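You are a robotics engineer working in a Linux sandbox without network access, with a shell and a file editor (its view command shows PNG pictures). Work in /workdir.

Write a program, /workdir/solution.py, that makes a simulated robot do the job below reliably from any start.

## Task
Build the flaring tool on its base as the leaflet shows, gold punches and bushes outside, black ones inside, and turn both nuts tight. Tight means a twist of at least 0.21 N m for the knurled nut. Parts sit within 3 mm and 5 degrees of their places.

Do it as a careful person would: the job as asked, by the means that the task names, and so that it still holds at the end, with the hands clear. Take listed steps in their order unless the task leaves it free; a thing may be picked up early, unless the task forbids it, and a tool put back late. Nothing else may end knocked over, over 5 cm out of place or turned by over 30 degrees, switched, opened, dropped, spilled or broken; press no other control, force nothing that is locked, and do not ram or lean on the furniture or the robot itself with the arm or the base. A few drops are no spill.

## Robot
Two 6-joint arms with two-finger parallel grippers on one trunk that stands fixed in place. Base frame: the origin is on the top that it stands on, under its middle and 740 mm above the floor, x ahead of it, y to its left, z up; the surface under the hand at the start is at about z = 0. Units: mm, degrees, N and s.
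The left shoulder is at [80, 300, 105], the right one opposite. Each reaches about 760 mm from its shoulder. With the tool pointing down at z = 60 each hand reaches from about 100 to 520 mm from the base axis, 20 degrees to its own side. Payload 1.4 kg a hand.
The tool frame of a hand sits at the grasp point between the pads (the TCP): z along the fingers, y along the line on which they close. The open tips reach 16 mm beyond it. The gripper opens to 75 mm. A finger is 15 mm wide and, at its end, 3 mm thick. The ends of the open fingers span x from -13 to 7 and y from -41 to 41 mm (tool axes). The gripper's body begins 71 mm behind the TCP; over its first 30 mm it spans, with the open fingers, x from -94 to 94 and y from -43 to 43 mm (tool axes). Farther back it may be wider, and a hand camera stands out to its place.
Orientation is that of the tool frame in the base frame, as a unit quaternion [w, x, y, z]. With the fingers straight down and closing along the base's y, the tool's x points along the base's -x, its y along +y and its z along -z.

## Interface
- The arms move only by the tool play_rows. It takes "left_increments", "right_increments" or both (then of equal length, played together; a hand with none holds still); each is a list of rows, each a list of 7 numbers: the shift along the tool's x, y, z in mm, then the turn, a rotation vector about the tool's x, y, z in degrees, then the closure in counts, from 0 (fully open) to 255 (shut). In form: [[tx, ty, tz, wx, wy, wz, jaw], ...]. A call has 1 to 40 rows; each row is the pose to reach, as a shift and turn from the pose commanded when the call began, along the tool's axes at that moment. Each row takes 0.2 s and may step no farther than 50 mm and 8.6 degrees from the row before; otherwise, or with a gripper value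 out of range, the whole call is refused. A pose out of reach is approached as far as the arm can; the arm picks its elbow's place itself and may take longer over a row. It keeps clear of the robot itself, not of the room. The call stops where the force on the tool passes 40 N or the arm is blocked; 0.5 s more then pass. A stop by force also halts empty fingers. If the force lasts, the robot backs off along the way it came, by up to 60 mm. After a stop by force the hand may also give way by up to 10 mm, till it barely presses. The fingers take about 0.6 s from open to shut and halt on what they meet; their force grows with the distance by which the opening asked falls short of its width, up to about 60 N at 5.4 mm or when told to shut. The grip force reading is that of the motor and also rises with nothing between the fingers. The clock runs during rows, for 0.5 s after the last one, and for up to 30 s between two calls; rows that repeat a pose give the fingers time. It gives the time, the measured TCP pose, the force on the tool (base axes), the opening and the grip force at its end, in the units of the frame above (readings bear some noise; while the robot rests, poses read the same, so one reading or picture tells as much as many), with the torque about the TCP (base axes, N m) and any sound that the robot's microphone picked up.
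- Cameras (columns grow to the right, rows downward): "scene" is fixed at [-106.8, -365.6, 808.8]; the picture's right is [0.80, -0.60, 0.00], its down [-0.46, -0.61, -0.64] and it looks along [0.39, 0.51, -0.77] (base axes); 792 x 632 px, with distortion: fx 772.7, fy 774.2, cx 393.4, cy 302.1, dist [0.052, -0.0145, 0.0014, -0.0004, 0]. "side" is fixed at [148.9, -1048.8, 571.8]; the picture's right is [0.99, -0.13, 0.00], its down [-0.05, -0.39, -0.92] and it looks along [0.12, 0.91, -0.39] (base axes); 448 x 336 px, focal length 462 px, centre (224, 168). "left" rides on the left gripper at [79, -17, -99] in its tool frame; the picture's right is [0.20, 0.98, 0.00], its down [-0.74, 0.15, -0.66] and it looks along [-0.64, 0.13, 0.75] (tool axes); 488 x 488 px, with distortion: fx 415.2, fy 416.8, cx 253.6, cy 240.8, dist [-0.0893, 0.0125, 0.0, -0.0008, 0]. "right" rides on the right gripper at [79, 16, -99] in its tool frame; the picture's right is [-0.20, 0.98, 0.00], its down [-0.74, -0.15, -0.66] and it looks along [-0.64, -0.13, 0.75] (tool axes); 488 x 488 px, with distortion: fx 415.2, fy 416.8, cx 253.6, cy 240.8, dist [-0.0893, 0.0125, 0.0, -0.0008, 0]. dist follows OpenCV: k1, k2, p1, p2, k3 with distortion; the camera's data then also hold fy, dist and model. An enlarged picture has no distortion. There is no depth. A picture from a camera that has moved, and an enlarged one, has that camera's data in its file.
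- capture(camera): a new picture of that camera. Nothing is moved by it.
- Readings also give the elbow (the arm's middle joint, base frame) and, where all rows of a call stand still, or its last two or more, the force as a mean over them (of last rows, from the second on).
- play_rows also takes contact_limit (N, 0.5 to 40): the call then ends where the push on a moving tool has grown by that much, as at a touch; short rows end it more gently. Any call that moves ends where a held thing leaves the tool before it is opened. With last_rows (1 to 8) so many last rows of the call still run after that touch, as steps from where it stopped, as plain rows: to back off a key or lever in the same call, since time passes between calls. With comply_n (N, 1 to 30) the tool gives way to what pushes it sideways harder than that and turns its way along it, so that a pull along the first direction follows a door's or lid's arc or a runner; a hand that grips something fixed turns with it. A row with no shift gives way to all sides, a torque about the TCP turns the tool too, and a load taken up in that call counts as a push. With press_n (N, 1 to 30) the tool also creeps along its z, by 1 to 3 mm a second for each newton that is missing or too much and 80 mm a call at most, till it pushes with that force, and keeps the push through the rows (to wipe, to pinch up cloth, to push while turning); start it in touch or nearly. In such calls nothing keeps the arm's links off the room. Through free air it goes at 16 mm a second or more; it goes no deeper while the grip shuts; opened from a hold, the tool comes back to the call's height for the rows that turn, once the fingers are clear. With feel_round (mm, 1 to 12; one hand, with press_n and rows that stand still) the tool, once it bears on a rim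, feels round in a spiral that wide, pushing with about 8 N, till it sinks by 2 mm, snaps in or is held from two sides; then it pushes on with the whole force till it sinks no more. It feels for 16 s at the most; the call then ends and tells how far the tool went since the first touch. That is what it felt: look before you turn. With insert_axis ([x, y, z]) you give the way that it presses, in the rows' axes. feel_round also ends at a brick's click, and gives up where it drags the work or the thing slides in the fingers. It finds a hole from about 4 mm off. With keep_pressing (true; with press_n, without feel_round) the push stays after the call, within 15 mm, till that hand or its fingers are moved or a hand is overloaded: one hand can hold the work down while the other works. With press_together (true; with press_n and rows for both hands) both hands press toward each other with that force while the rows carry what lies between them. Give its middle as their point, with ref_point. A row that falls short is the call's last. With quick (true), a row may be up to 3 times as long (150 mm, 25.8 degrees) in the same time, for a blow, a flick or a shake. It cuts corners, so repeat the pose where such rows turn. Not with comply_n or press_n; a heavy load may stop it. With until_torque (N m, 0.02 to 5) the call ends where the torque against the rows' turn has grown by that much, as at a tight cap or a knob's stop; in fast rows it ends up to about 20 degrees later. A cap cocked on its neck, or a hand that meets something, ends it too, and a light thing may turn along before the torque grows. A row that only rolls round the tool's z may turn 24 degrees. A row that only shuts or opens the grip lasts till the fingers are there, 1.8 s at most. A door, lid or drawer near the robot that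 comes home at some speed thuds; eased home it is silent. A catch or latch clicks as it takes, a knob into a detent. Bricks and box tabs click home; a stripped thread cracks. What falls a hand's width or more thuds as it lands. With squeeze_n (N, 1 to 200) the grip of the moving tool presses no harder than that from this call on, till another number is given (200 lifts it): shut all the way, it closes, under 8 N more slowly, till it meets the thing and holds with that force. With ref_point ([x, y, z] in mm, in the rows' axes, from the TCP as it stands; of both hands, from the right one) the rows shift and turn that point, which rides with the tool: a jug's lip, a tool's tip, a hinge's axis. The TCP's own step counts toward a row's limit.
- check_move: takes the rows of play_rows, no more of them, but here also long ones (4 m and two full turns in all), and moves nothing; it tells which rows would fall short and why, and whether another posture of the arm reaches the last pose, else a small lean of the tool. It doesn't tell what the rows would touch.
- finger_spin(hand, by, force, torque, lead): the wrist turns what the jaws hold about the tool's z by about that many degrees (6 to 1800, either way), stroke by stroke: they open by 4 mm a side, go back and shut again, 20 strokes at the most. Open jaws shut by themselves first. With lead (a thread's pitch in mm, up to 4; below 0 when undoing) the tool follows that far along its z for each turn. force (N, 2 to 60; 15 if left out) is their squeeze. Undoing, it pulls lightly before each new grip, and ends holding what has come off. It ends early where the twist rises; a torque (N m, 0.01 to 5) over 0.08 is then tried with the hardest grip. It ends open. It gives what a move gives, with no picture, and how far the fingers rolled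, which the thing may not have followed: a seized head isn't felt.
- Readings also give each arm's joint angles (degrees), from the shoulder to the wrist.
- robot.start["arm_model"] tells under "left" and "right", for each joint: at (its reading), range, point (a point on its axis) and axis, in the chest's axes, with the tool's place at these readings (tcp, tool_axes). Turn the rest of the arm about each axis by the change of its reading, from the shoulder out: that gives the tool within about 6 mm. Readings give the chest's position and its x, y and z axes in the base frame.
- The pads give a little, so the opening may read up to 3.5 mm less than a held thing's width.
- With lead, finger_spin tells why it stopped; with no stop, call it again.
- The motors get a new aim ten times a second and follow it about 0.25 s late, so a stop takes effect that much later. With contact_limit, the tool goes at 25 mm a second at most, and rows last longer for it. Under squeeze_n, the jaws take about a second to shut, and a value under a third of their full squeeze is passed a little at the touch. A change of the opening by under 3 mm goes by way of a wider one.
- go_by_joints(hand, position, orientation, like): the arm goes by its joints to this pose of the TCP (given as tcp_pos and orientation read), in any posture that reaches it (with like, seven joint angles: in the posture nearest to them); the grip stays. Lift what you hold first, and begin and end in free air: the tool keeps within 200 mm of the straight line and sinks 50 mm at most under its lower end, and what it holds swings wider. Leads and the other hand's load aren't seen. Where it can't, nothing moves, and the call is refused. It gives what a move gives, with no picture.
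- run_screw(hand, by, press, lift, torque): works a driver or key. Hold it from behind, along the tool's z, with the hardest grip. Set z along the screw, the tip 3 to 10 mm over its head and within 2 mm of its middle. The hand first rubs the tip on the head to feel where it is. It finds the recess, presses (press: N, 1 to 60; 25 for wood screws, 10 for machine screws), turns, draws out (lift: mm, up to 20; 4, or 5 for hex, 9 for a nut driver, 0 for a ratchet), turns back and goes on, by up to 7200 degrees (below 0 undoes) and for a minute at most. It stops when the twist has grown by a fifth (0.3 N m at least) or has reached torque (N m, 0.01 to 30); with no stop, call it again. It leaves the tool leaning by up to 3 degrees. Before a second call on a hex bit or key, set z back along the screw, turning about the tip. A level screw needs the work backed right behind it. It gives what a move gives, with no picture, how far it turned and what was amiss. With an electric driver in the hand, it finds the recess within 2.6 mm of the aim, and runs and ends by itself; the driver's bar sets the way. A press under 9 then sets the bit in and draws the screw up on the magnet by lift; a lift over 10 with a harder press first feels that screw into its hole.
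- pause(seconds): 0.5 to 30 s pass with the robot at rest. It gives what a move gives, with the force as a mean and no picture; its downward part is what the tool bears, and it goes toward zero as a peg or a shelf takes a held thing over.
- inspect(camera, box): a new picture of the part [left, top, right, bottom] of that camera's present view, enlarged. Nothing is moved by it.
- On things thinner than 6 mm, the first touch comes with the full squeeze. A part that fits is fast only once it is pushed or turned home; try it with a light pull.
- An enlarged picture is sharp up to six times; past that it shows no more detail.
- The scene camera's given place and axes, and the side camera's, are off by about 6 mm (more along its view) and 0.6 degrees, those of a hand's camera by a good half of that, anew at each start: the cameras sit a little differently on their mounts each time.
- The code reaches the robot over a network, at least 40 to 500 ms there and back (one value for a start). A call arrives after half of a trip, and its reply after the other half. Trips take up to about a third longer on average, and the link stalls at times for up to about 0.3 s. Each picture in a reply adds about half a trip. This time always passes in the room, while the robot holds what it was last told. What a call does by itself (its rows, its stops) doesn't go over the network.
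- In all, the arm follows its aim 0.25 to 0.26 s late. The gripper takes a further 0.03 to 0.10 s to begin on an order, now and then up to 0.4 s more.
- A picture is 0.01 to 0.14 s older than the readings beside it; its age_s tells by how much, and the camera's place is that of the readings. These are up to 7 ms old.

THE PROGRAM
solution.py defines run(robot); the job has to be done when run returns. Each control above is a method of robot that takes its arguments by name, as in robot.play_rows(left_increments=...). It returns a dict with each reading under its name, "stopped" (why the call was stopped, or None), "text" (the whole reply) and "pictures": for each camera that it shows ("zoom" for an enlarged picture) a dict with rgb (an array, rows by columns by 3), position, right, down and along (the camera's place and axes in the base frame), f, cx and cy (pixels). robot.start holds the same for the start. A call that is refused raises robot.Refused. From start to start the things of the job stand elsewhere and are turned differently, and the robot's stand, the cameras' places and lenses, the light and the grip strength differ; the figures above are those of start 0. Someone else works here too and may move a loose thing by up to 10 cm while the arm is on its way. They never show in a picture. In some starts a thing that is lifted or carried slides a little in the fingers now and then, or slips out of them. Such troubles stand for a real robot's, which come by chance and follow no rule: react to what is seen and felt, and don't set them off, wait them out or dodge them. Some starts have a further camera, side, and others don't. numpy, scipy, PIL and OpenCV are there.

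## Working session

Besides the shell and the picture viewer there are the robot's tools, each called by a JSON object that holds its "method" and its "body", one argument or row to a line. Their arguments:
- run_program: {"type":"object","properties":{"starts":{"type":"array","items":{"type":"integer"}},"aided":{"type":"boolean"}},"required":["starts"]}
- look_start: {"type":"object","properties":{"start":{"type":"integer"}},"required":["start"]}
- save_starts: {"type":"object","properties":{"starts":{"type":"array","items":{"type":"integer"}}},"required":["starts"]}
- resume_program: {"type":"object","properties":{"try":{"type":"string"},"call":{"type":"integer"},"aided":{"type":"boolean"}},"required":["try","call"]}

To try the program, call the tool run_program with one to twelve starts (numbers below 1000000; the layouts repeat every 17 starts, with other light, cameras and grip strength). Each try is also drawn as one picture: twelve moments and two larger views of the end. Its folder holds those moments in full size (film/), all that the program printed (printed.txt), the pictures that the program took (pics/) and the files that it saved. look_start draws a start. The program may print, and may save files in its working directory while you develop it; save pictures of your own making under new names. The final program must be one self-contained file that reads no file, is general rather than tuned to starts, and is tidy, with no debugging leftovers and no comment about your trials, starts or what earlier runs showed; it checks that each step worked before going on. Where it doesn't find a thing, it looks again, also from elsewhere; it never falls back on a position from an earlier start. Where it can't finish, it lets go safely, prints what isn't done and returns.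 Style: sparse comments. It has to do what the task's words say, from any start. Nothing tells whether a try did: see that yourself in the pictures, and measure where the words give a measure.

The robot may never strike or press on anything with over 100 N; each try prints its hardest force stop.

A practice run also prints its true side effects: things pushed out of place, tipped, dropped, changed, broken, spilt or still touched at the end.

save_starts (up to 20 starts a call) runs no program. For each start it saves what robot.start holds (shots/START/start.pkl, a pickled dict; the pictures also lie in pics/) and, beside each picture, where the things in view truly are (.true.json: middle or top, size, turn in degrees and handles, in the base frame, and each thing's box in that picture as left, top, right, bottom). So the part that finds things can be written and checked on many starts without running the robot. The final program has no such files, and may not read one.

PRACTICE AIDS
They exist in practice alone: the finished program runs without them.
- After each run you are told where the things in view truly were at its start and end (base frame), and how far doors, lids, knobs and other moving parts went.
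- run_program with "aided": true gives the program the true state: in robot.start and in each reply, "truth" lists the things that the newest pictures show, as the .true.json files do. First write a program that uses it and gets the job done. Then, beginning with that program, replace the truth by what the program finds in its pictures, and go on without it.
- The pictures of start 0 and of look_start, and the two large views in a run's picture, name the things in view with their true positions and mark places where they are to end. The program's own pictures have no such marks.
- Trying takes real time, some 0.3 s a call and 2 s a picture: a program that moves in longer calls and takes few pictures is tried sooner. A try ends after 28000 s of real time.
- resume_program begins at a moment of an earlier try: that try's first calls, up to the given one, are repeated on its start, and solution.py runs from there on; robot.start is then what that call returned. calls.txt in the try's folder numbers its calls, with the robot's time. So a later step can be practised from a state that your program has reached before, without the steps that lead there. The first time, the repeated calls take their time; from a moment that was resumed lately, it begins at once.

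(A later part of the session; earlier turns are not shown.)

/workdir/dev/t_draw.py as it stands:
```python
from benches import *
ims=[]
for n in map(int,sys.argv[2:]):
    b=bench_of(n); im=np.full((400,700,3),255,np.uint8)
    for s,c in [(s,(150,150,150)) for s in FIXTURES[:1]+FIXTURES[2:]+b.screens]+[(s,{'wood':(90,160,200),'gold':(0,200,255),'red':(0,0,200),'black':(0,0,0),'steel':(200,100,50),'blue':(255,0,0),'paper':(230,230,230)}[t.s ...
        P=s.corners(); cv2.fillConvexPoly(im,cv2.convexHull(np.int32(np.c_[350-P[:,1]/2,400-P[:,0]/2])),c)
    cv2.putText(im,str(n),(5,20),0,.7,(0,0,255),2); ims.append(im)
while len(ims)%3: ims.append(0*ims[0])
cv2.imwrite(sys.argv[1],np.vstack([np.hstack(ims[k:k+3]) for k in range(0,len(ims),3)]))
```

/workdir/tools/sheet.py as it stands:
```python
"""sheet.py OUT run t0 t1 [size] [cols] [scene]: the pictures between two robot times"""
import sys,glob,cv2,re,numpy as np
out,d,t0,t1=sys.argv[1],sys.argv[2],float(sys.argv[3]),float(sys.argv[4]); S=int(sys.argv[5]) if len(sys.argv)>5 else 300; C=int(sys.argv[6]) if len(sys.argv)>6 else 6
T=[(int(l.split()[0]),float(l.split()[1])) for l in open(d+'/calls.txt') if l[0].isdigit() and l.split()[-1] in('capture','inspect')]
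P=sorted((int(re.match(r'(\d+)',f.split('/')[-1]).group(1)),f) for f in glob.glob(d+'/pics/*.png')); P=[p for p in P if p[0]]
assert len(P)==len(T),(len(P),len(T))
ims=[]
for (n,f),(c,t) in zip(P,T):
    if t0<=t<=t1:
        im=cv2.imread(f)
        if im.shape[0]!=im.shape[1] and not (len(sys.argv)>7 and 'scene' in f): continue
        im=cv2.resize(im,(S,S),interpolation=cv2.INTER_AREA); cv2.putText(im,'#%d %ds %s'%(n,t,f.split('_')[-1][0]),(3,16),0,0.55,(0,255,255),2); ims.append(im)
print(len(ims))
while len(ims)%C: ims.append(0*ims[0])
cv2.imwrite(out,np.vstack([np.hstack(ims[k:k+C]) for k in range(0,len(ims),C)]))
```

View /workdir/viz/s1.png

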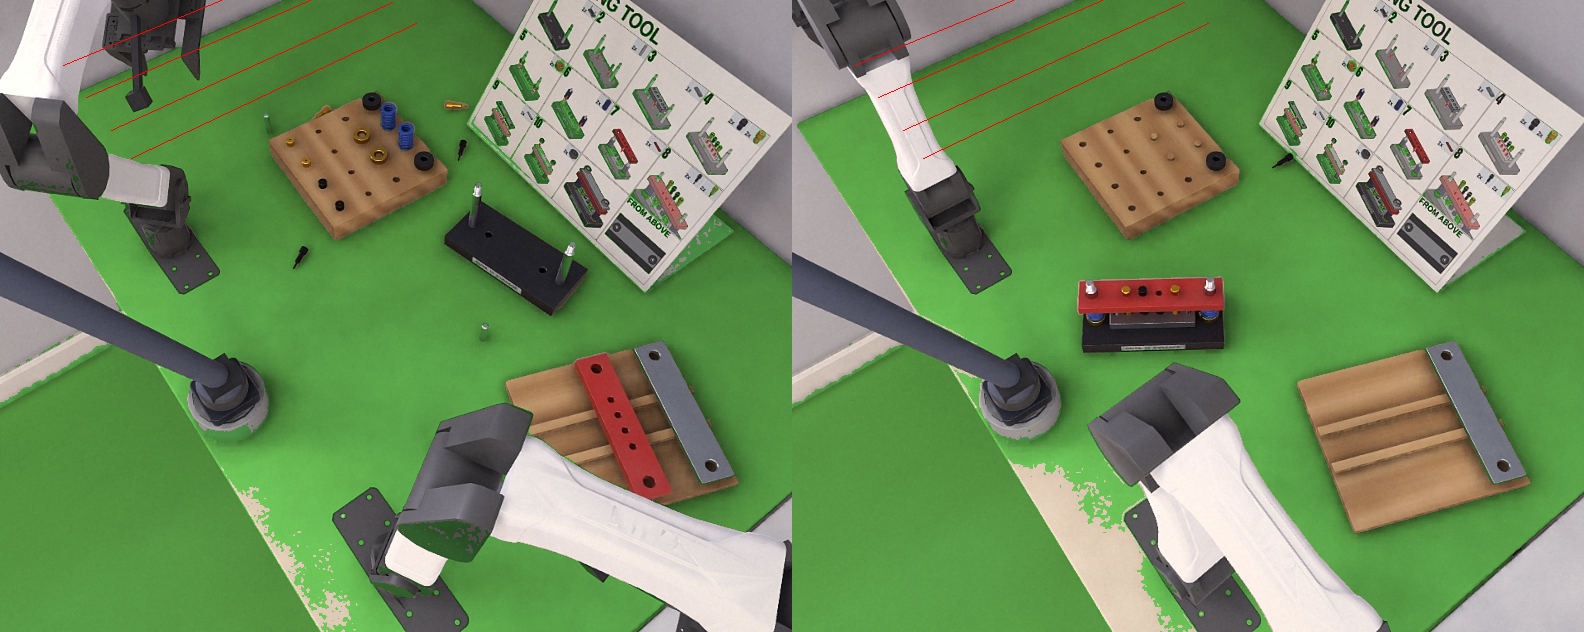

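```bash
cd /workdir/dev; python3 t_draw.py /workdir/viz/syn.png 111 123 121 129 144 148 147; for n in 111 123 121 129 144 148 147; do echo $n $(grep "^==" /tmp/w/dry$n.log | cut -c4-70 | sed 's/  */ /g' | tail -4 | tr '\n' ';'); done; cd ..; python3 tools/sheet.py viz/s1.png runs/038_start118 895 1190 250 8
```

```text
111 punch plate right [217.3 46.8 7. ] [ 305. -450. 0.] 2 [ 0. ;die plate right [367.2 1.7 7. ] [155. -75. 0.] 3 [ 0. -0. 1;drag left [-210. 1.2] [415.7 118.4 0. 0. 0. 19.7] [20;dowel left [472.2 529.2 20. ] seat 5 [ 0. 0. 3. -0. -20. -0;
123 punch plate right [ 213.5 -137.9 7. ] [ 505. -350. 0.] 2 [-0.;die plate right [ 312.8 -158.8 7. ] [155. 50. 0.] 2 [-0. -0.;
121 punch plate right [ 460.6 -235.6 28. ] seat 6 [ 0. -0. 7. 0. 30;black punch right [235.1 -50. 4.9] seat 8 [ -0. -0. 11. 0. -;gold punch left [558.3 568.9 4.8] seat 9 [ 0. -0. 11. -0. 50. 0.;gold punch left [137.4 462. 4.8] seat 4 [ 0. 0. 11. 0. 70. -0.;
129 gold punch left [512. 507. 4.8] seat 16 [ -0. -0. 13. -0. -5;gold punch left [206. 378.7 4.8] seat 20 [ 0. -0. 13. -0. -6;black punch left [625.5 420.6 4.8] [155. 0. 2.4] 14 [ -0. ;black punch right [164.9 -17.2 4.9] seat 7 [ 0. 0. 11. 0. 50. ;
144 black punch right [239.6 224.8 4.8] seat 10 [ -0. -0. 11. -0. ;gold punch right [542.7 -15.9 4.8] seat 15 [ 0. -0. 13. -0. 55. ;gold punch right [161.3 135. 4.8] [180. 50. 2.4] 3 [ 0. -0.;gold punch right [162.8 59.9 4.9] seat 9 [ -0. -0. 11. 0. -6;
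148 drag left [-250. 0.2] [419.5 42.8 0. 0. 0. 169.9] [17;dowel left [606.7 271.6 20. ] seat 3 [-0. 0. 3. 0. 40. 0.];black punch left [157.5 350.1 4.8] [155. -75. 2.4] 20 [ -0. ;
147 gold punch right [150. 276.4 4.8] seat 23 [ 0. 0. 11. 0. 50. -;black punch left [129.2 462.8 4.8] [155. -50. 2.4] 11 [-0. -0;black punch right [172.2 -59.9 4.9] seat 6 [ 0. 0. 11. 0. 50. -;nut left [467.9 138.8 43. ] [305. 425. 0.] 4 [ 0. 0. 7. -0. 10;
24
```

View /workdir/viz/syn.png

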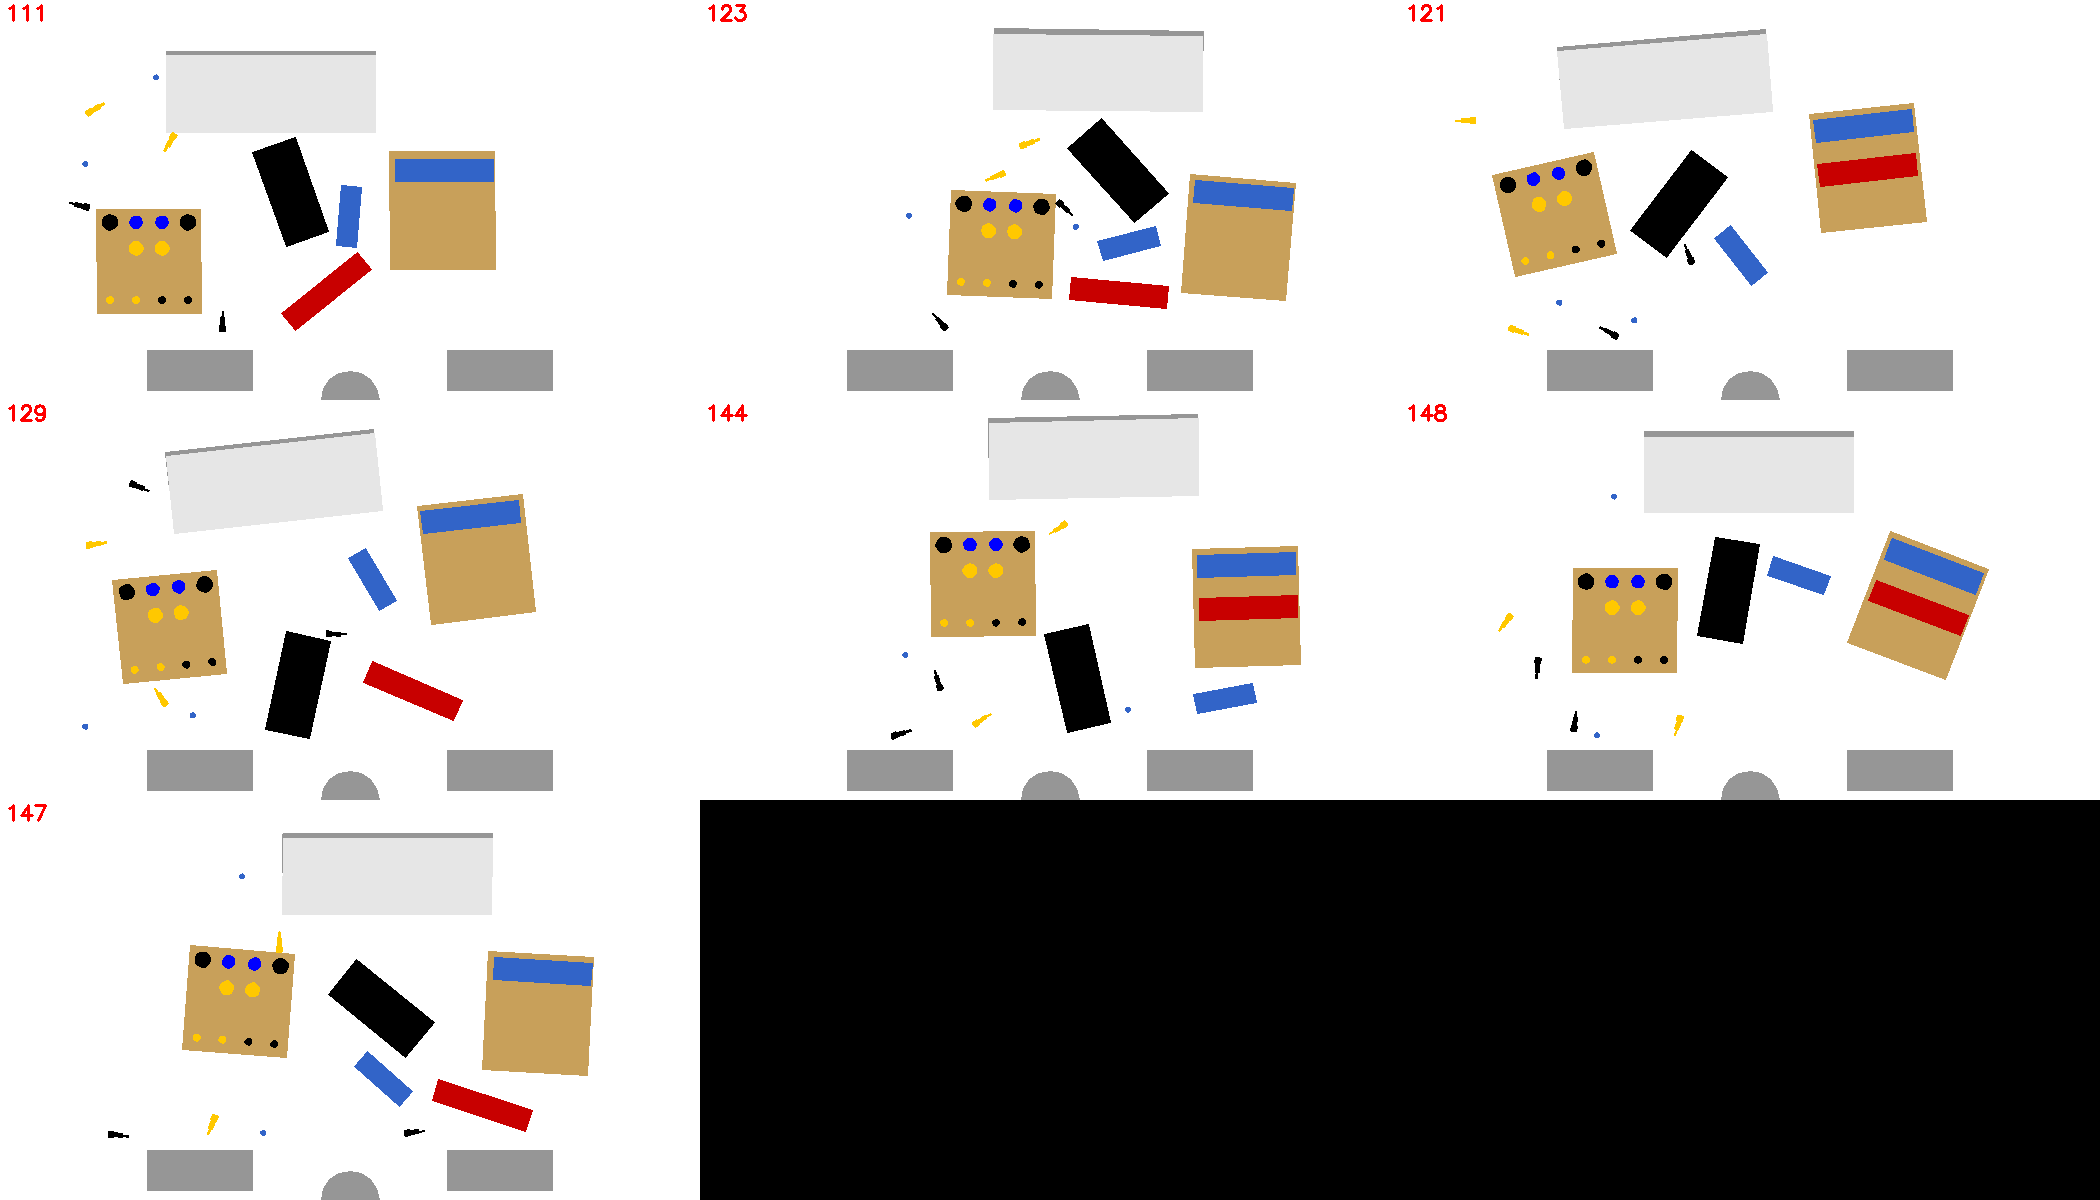

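View /workdir/viz/s1.png

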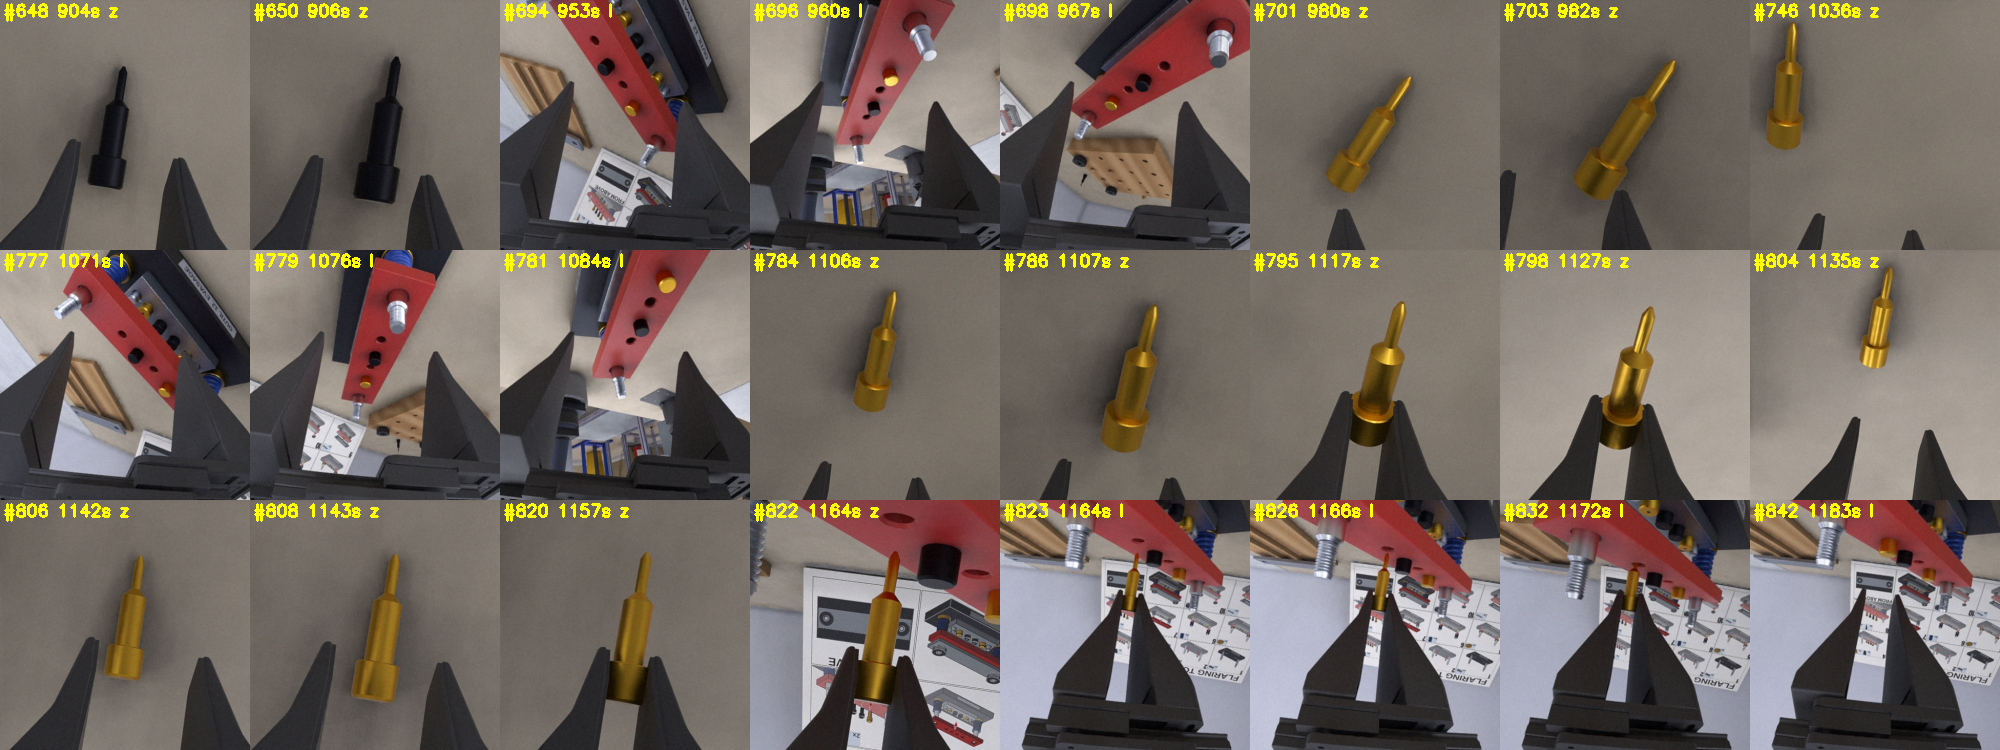

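```bash
cd /workdir; sed -n 1,52p src/b_shapes.py; grep -n "def clearance" -A22 src/a_geo.py; cat dev/t_plan.py | head -40
```

```text
from a_geo import *


# ---------------------------------------------------------------- the parts

class Shape:
    """Boxes, turned bodies (x, y, profile of radius and height), holes (x, y, z, radius, chamfer), printed lines."""

    def __init__(self, name, colour, boxes=(), turned=(), holes=(), lines=(), pitch=0.25):
        self.name, self.colour, self.pitch, self.holes = name, colour, pitch, holes
        self.solids = [box(lo, hi) for lo, hi in boxes]
        self.barrels = []
        edges = []
        for lo, hi in boxes:
            for k, si, sj in itertools.product(range(3), (0, 1), (0, 1)):
                i, j = (k + 1) % 3, (k + 2) % 3
                t = np.arange(lo[k] + 1, hi[k] - 1, pitch)
                P = np.zeros((len(t), 3))
                P[:, k], P[:, i], P[:, j] = t, (lo, hi)[si][i], (lo, hi)[sj][j]
                e = np.eye(3)
                edges.append(np.stack(np.broadcast_arrays(P, e[k], e[i] * (2 * si - 1), e[j] * (2 * sj - 1)), 1))
        for x, y, profile in turned:
            p = np.array(profile, float)
            d = unit(np.diff(p, axis=0))
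            for k in range(1, len(p) - 1):
                if d[k - 1, 0] * d[k, 1] > d[k - 1, 1] * d[k, 0]:
                    edges.append(self.circle(x, y, *p[k], (d[k - 1, 1], -d[k - 1, 0]), (d[k, 1], -d[k, 0])))
                else:
                    edges.append(self.circle(x, y, *p[k], *[(1, 0)] * 2))
            for k in range(1, len(p) - 2):
                (r, z0), (r1, z1) = p[k], p[k + 1]
                if r == r1 and z1 - z0 > 2:
                    self.barrels.append((x, y, r, z0, z1))
                    self.solids.append(rod((x, y, p[k - 1, 1]), (x, y, p[k + 2, 1]), r))
        for x, y, z, r, chamfer in holes:
            edges.append(self.circle(x, y, r + chamfer, z, (0, 1), (0, 1)))
            if chamfer:
                edges.append(self.circle(x, y, r, z - chamfer, (-0.6, 0.8), (-0.6, 0.8)))
        for a, b in np.array(lines, float):
            P = np.linspace(a, b, int(norm(b - a) / pitch))
            edges.append(np.stack(np.broadcast_arrays(P, unit(b - a), UP, UP), 1))
        self.edges = np.concatenate(edges)
        self.hull = np.concatenate([s.corners() for s in self.solids])
        self.lo, self.hi = self.hull.min(0), self.hull.max(0)
        self.round, self.width = not boxes, 2 * self.hi[1]

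    def circle(self, x, y, r, z, *normals):
        a = np.arange(0, 2 * np.pi, self.pitch / r)
        e = np.stack([np.cos(a), np.sin(a), 0 * a], 1)
        return np.stack([e * r + (x, y, z), np.cross(UP, e)] + [e * u + UP * v for u, v in normals], 1)

    def outline(self, eye, spacing):
130:def clearance(P, radii, solids, cap=12.0, floor=0.0, deepest=-1.0):
131-    """Least gap between each set of spheres P[i] and the solids or the table; exact between deepest and cap."""
132-    gap = np.minimum((P[..., 2] - radii - floor).min(-1), cap)
133-    reach = radii.max() + cap
134-    lo, hi = P.min(1) - reach, P.max(1) + reach
135-    for s in solids:
136-        c = s.T[:3, 3]
137-        rows = np.flatnonzero(((c + s.extent > lo) & (c - s.extent < hi)).all(1) & (gap > deepest))
138-        if len(rows):
139-            i, j = np.nonzero(P[rows, :, 2] < c[2] + s.extent[2] + radii + cap)
140-            np.minimum.at(gap, rows[i], s.distance(P[rows[i], j]) - radii[j])
141-    return gap
from benches import *
def lean_of(stop):
    G=inv(stop.tool)@stop.part; return round(float(angle(G[:3,2],-UP)*np.sign(G[0,2])))
def pos(T): return '(%d,%d,%d)'%(T[0,3],T[1,3],heading(T[:2,0]))
THR=float(os.environ.get('THR',45))
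def sim(b,out,parts=True):
    t0=time.time()
    for _ in range(8):
        if awkwardness(b,b.base.T)<THR: break
        p=plan_drag(b)
        if not p: break
        stop,pull,ways,blockers=p
        if blockers:
            c,s,T=plan_aside(b,blockers[0],avoid=[Thing(BASE,w).solids()[0] for w in ways[::3]])
            out.append('clear %s %.0f'%(blockers[0].shape.name,c))
            if not s: break
            blockers[0].T=T; continue
        a=awkwardness(b,b.base.T); old=b.base.T; b.relocate(b.base,ways[-1])
        out.append('drag %s lean %d %s>%s %.0f>%.0f'%(stop.arm.name[0],lean_of(stop),pos(old),pos(b.base.T),a,awkwardness(b,b.base.T)))
    out.append('awk %.0f t%.0f'%(awkwardness(b,b.base.T),time.time()-t0))
    for x in (-80,80):
        a,h,y,sp=plan_strokes(b,apply(b.base.T,(x,0,0))); out.append('%s%d/%d'%(a and a.name[0],sp,angle(h[:3,2],-UP) if a else 0))
    if not parts: return
    for step in assembly_steps():
        for _ in range(14):
            seats=[s for s in step if not s.thing]
            if not seats: break
            t0=time.time(); thing,stop,goal=plan_step(b,seats)
            nm=''.join(w[:2] for w in thing.shape.name.split())
            if isinstance(goal,Seat):
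                G=(inv(stop.tool)@stop.part)[None]; s2=seat_site(b,stop.arm,thing,G,goal).best(0,0.5)
                if not s2: print(out,stop.arm.name,lean_of(stop),stop.cost,goal.shape.name,thing.shape.name)
                out.append('%s:%s%d/%.0f/%.0f%s'%(nm,stop.arm.name[0].upper(),lean_of(stop),stop.cost,s2.cost,'' if time.time()-t0<8 else ' t%.0f'%(time.time()-t0)))
                goal.thing=thing; thing.on=b.base; thing.T=b.base.T@goal.T
            else:
                out.append('[%s:%s%d/%.0f %s>%s t%.0f]'%(nm,stop.arm.name[0].upper(),lean_of(stop),stop.cost,pos(thing.T),pos(goal),time.time()-t0)); thing.T=goal; thing.on=None; thing.staged+=1
        else: out.append('LOOP')
if __name__=='__main__':
    parts=sys.argv[1]=='all'
    for n in map(int,sys.argv[2:]):
```

```bash
cd /workdir; wc -l src/*.py; nproc; cat src/i_bench.py
```

```text
   141 src/a_geo.py
   137 src/b_shapes.py
   217 src/c_vision.py
   334 src/d_arm.py
    72 src/e_paths.py
    86 src/f_calib.py
   263 src/g_find.py
   103 src/h_plan.py
   138 src/i_bench.py
   219 src/j_survey.py
   220 src/k_moves.py
   352 src/l_skills.py
   158 src/m_main.py
  2440 total
2
from h_plan import *


# ---------------------------------------------------------------- what is known of the table

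FIXTURES = ([rod((0, 0, 0), (0, 0, 110), 58), rod((0, 0, 60), (-170, 0, 560), 30)]
            + [box((20, y - 105, 0), (100, y + 105, 5)) for y in (-300, 300)])
FOLDS = [(-33, 120, 70), (-15, 120, 58), (-35, 110, 80), (5, 88, 80), (22, 70, 80), (38, 45, 80)]


class Bench:
    def __init__(self, robot):
        self.robot = robot
        self.arms = [Arm(robot, "left"), Arm(robot, "right")]
        self.scene_pose = camera_pose(robot.start["pictures"]["scene"])
        self.things, self.base, self.board, self.leaflet = [], None, None, None
        self.screens, self.limits = [box((120, -900, 0), (900, 900, 112))], [680, 520, 520]
        self.white, self.refuted, self.hints = {}, [], []
        self.rng, self.setbacks, self.surveyed = np.random.default_rng(0), 0, False

    def other(self, arm):
        return self.arms[arm is self.arms[0]]

    def room(self, *but):
        far, left, right = self.limits
        walls = [box((far, -2000, 0), (2000, 2000, 900)), box((-900, left, 0), (2000, 2000, 900)),
                 box((-900, -2000, 0), (2000, -right - 60, 150))]
        return (FIXTURES + walls + self.screens
                + solids_of(t for t in self.things if t not in but and t.on not in self.arms))

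    def obstacles(self, arm):
        return self.room() + self.other(arm).solids(30)

    def workspace(self, arm, *but):
        return self.room(*but) + self.other(arm).solids(20, parked=True)

    def airspace(self, arm):
        return self.obstacles(arm) + [BLANKET]

    def group(self, thing):
        return [thing] + [t for t in self.things if t.on is thing]

    def loose(self, shape=None):
        return [t for t in self.things if t.shape in ([shape] if shape else PINS + PLATES) and t.on in (None, self.board)]

    def relocate(self, thing, T):
        move = T @ inv(thing.T)
        for t in self.group(thing):
            t.T = move @ t.T

    def go(self, arm, q, hold=1, width=None):
        if width and jaw_counts(width) != arm.jaw:
            arm.rise_clear(self.obstacles(arm), np.linspace(arm.width, width, 4), 2)
            arm.set_jaws(width)
        way = route(arm, arm.q, q, (self.room(), self.other(arm).solids(30), [BLANKET]))
        stopped = arm.cruise(way, self.obstacles(arm), hold)
        if stopped:
            raise Trouble("the %s arm was stopped: %s" % (arm.name, stopped))
        if arm.held is None:
            arm.resync()

    def park(self, arm):
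        if travel(arm.q, arm.rest) > 6:
            self.go(arm, arm.rest)

    def unveil(self, P):
        """Folds both arms so that they hide few of these points from the scene camera."""
        for arm in self.arms:
            read, ranked, solids = arm.read, [], self.room() + self.other(arm).solids(40)
            for yaw, fold in itertools.product(range(-75, 91, 15), FOLDS):
                arm.read = np.array([yaw * arm.side, *fold, 0, 0.0])
                if arm.gaps(arm.read[None], solids, FULL_OPEN)[0] > 10:
                    veiled = hidden(P, self.scene_pose[:3, 3], arm.solids(10)).sum()
                    ranked.append((veiled + 0.03 * travel(arm.read, arm.rest), list(arm.read)))
            arm.read = read
            if ranked and travel(arm.q, min(ranked)[1]) > 6:
                self.go(arm, np.array(min(ranked)[1]))

    def on_table(self, P):
        """Which points are where a part could be."""
        far, left, right = np.array(self.limits) - 15
        ok = (P[..., 0] < far) & (P[..., 1] < left) & (P[..., 1] > -right)
        for s in FIXTURES:
            ok &= s.distance(P * (1, 1, 0)) > 5
        if self.leaflet:
            x, y, _ = np.moveaxis(apply(LEAFLET_SLANT @ inv(self.leaflet.T), P), -1, 0)
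            ok &= (x < 10) | (abs(y) > 220)
        return ok

    def scene_view(self, box=None):
        if box is None:
            picture = self.robot.capture(camera="scene")["pictures"]["scene"]
        else:
            picture = self.robot.inspect(camera="scene", box=[int(v) for v in box])["pictures"]["zoom"]
        view = View(picture, self.scene_pose)
        bodies = [Solid(s.T, s.half + 8, s.rounded) for s in FIXTURES] + self.arms[0].solids(10) + self.arms[1].solids(10)
        view.paint([s.corners() for s in bodies], view.mask)
        return self.tinted(view, "scene", box is None)

    def hand_view(self, arm):
        view = arm.look()
        view.paint([s.corners() for s in FIXTURES + self.other(arm).solids() + arm.solids()[:1]], view.mask)
        return self.tinted(view, arm.name, True)

    def tinted(self, view, camera, whole):
        """Notes the table's colour in this camera."""
        if whole:
            uv = np.int32(grid(np.arange(4, view.size[0], 6), np.arange(4, view.size[1], 6)).T)
            x, y, _ = view.ground(uv).T
            bare = (view.mask | view.cover(self.things))[uv[:, 1], uv[:, 0]] == 0
            uv = uv[bare & (x > 60) & (x < self.limits[0] - 100) & (y < self.limits[1]) & (-y < self.limits[2] - 100)]
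            if len(uv) > 200:
                self.white[camera] = np.median(view.rgb[uv[:, 1], uv[:, 0]], 0)
        view.white = self.white.get(camera, np.median(view.rgb, (0, 1)))
        return view

    def widen(self, view):
        """Moves the walls out as far as bare table is seen."""
        out, table = np.arange(500, 860, 10), colour_map(view, "table")
        for k, across in enumerate((np.arange(-500, 500, 20), np.arange(100, 700, 15), np.arange(100, 700, 15))):
            a, b = np.meshgrid(out * (1, 1, -1)[k], across, indexing="ij")
            seen = sample(view, table, np.stack([a, b, 0 * a] if k == 0 else [b, a, 0 * a], -1)).sum(1) > 6
            self.limits[k] = int(max([self.limits[k], *(out[seen] - 15)]))

    def look_from(self, arm, point, distances, prefer=lambda sight: 0):
        """Takes an arm to where its camera has a clear view of a point; gives the line of sight, or None."""
        q, eyes, slant = viewpoints(arm, point, distances)
        cost = (2 * np.maximum(slant - 35, 0) + 0.15 * travel(q, arm.q) + prefer(unit(eyes - point))
                + 0.1 * norm(eyes - point, axis=1))
        cost += 100 * np.any([s.blocks(point, eyes) for s in self.room() if s.distance(point) > 8], 0)
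        self.park(self.other(arm))
        k = first_free(arm, q, cost, self.airspace(arm), FULL_OPEN)
        if k is not None:
            self.go(arm, q[k], 3, FULL_OPEN)
            return unit(eyes[k] - point)

    def nearer(self, point):
        return self.arms[int(point[1] < 0)]
```

```bash
cd /workdir; cat src/h_plan.py
```

```text
from g_find import *


# ---------------------------------------------------------------- choosing holds

STRAIGHT, CLEAR = 20, 0.6


def holds(shape, upright=True):
    """Poses that a part may have in the tool frame, and a cost for each."""
    if shape.round:
        most = 70 if upright else 135
        lean, depth, offset, roll = grid(np.arange(-most, most + 1, 5), (3, 7, 11, 13), [0], [0])
    else:
        lean, depth, offset, roll = grid(np.arange(-40, 41, 5), (7, 10.5, 13, 14.5), (-30, -15, 0, 15, 30),
                                         (-10, -5, 0, 5, 10))
    G = shift(z=depth) @ turn(1, lean) @ turn(0, roll) @ DOWN @ shift(-offset, 0, -shape.grip)
    return G, 0.4 * depth + 4 * np.maximum(depth - 12, 0) + 0.012 * offset ** 2 + 2.5 * abs(roll) + 0.05 * abs(lean)


def twins(shape, T):
    """Poses in which a part looks the same and the jaws could close on it about level."""
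    if not shape.round:
        return T @ turn(2, [0, 180])
    if not lies(shape, T):
        return T @ turn(2, np.arange(0, 360, 15))
    out = T @ turn(2, heading(T[2, :2]) + (np.arange(-30, 31, 5) + [[0], [180]]).ravel())
    return np.concatenate([out, out @ shift(z=shape.hi[2]) @ DOWN]) if shape in (DOWEL, SPRING, COLLAR) else out


class Site:
    """The ways in which an arm can come straight down to a part at T, or set it there, with each hold.

    The way down starts rise above T; its upper part may veer aside. The jaws may open at any of the heights
    in drops, or close askew by any of the angles in skews, which swings the part into line.
    """

    def __init__(self, arm, shape, G, T, rise, solids, gape, drops=(0,), skews=(0,), screens=(), veer=(0, 0)):
        self.arm, self.width, self.veer, self.stops = arm, min(shape.width + gape, FULL_OPEN), veer, {}
        self.checks = [(solids + Thing(shape, T).solids(), self.width), (solids, shape.width - 2)]
        poses = twins(shape, T)
        self.drop, skew, k = grid(drops, skews, range(len(poses)))
        grip = apply(poses[k.astype(int)], [(0, 0, shape.grip)])[:, 0].T
        self.poses = shift(*grip) @ turn(2, skew) @ shift(*-grip) @ poses[k.astype(int)]
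        self.tool = self.poses @ inv(G)[:, None]
        self.rises = self.drop + (rise - self.drop) * np.array([0, 0.1, 0.25, 0.45, 0.7, 1])[:, None]
        slack = np.minimum(*[arm.slack(arm.solve(self.lift(z) @ self.tool)) for z in self.rises[[0, -1]]])
        tilt = angle(self.tool[..., :3, 2], -UP)
        roll = abs(90 - angle(self.tool[..., :3, 1], UP)) * shape.round
        eyes = (self.lift(rise) @ self.tool @ arm.mount)[..., :3, 3]
        blind = sum(s.blocks(T[:3, 3] + rise * UP, eyes, -4) for s in screens)
        low = (shift(z=self.drop) @ self.tool)[..., 2, :]
        tips = low[..., 3] + TIP * low[..., 2] - 5 * abs(low[..., 0]) - shape.width / 2 * abs(low[..., 1])
        cost = (40 / np.maximum(slack, 1) + 0.05 * tilt + 0.6 * roll + 0.5 * self.drop + 0.25 * abs(skew) + 8 * blind
                + 0.3 * np.maximum(angle(eyes - T[:3, 3] - rise * UP, UP) - 65, 0) + 4 * np.maximum(0.5 - tips, 0))
        for failure in arm.failures:
            d = self.tool - failure
            cost = cost + 30 * np.exp(-(d[..., :3, 3] ** 2).sum(-1) / 150 - (d[..., :3, :3] ** 2).sum((-1, -2)) / 0.4)
        self.cost = np.where((slack > 1.5) & (tips > -1.5), cost, np.inf)

    def lift(self, z):
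        return shift(*np.multiply.outer(self.veer, np.maximum(z - STRAIGHT, 0)), z)

    def best(self, hold, need=CLEAR):
        """The cheapest stop with this hold that leaves the needed clearance, or None."""
        if (hold, need) not in self.stops:
            self.stops[hold, need] = None
            order = np.argsort(self.cost[hold])
            for part in np.split(order[np.isfinite(self.cost[hold, order])], [4, 16]):
                for (solids, width), z in itertools.product(self.checks, self.rises):
                    if len(part):
                        q = self.arm.solve(self.lift(z[part]) @ self.tool[hold, part])
                        part = part[(self.arm.gaps(q, solids, width, brush=4) > need) & (self.arm.slack(q) > 1)]
                if len(part):
                    q = self.arm.solve(self.lift(self.rises[:, part]) @ self.tool[hold, part])
                    own = self.arm.own_gaps(q, self.arm.hand_spheres(self.width)).min(0)
                    cost = self.cost[hold, part] + 2.5 * np.maximum(9 - own, 0)
                    self.stops[hold, need] = Stop(self, hold, part[cost.argmin()], cost.min())
                    break
        return self.stops[hold, need]


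class Stop:
    def __init__(self, site, hold, k, cost):
        self.arm, self.cost, self.width, self.drop = site.arm, cost, site.width, site.drop[k]
        self.part, self.tool, self.rise = site.poses[k], site.tool[hold, k], site.rises[-1, k]
        self.lift = site.lift(self.rise)


def best_pair(sites, hold_cost, need):
    """The cheapest hold that serves one of these pairs of sites: its cost, and the stop at the first site."""
    limit, best = np.inf, (np.inf, None)
    for pick, place in sites:
        bound = hold_cost + pick.cost.min(1) + place.cost.min(1)
        for hold in np.argsort(bound):
            if bound[hold] >= limit:
                break
            first = pick.best(hold, need)
            second = first and place.best(hold, need)
            if second and hold_cost[hold] + first.cost + second.cost < best[0]:
                best = hold_cost[hold] + first.cost + second.cost, first
                limit = best[0] - 2
    return best
```

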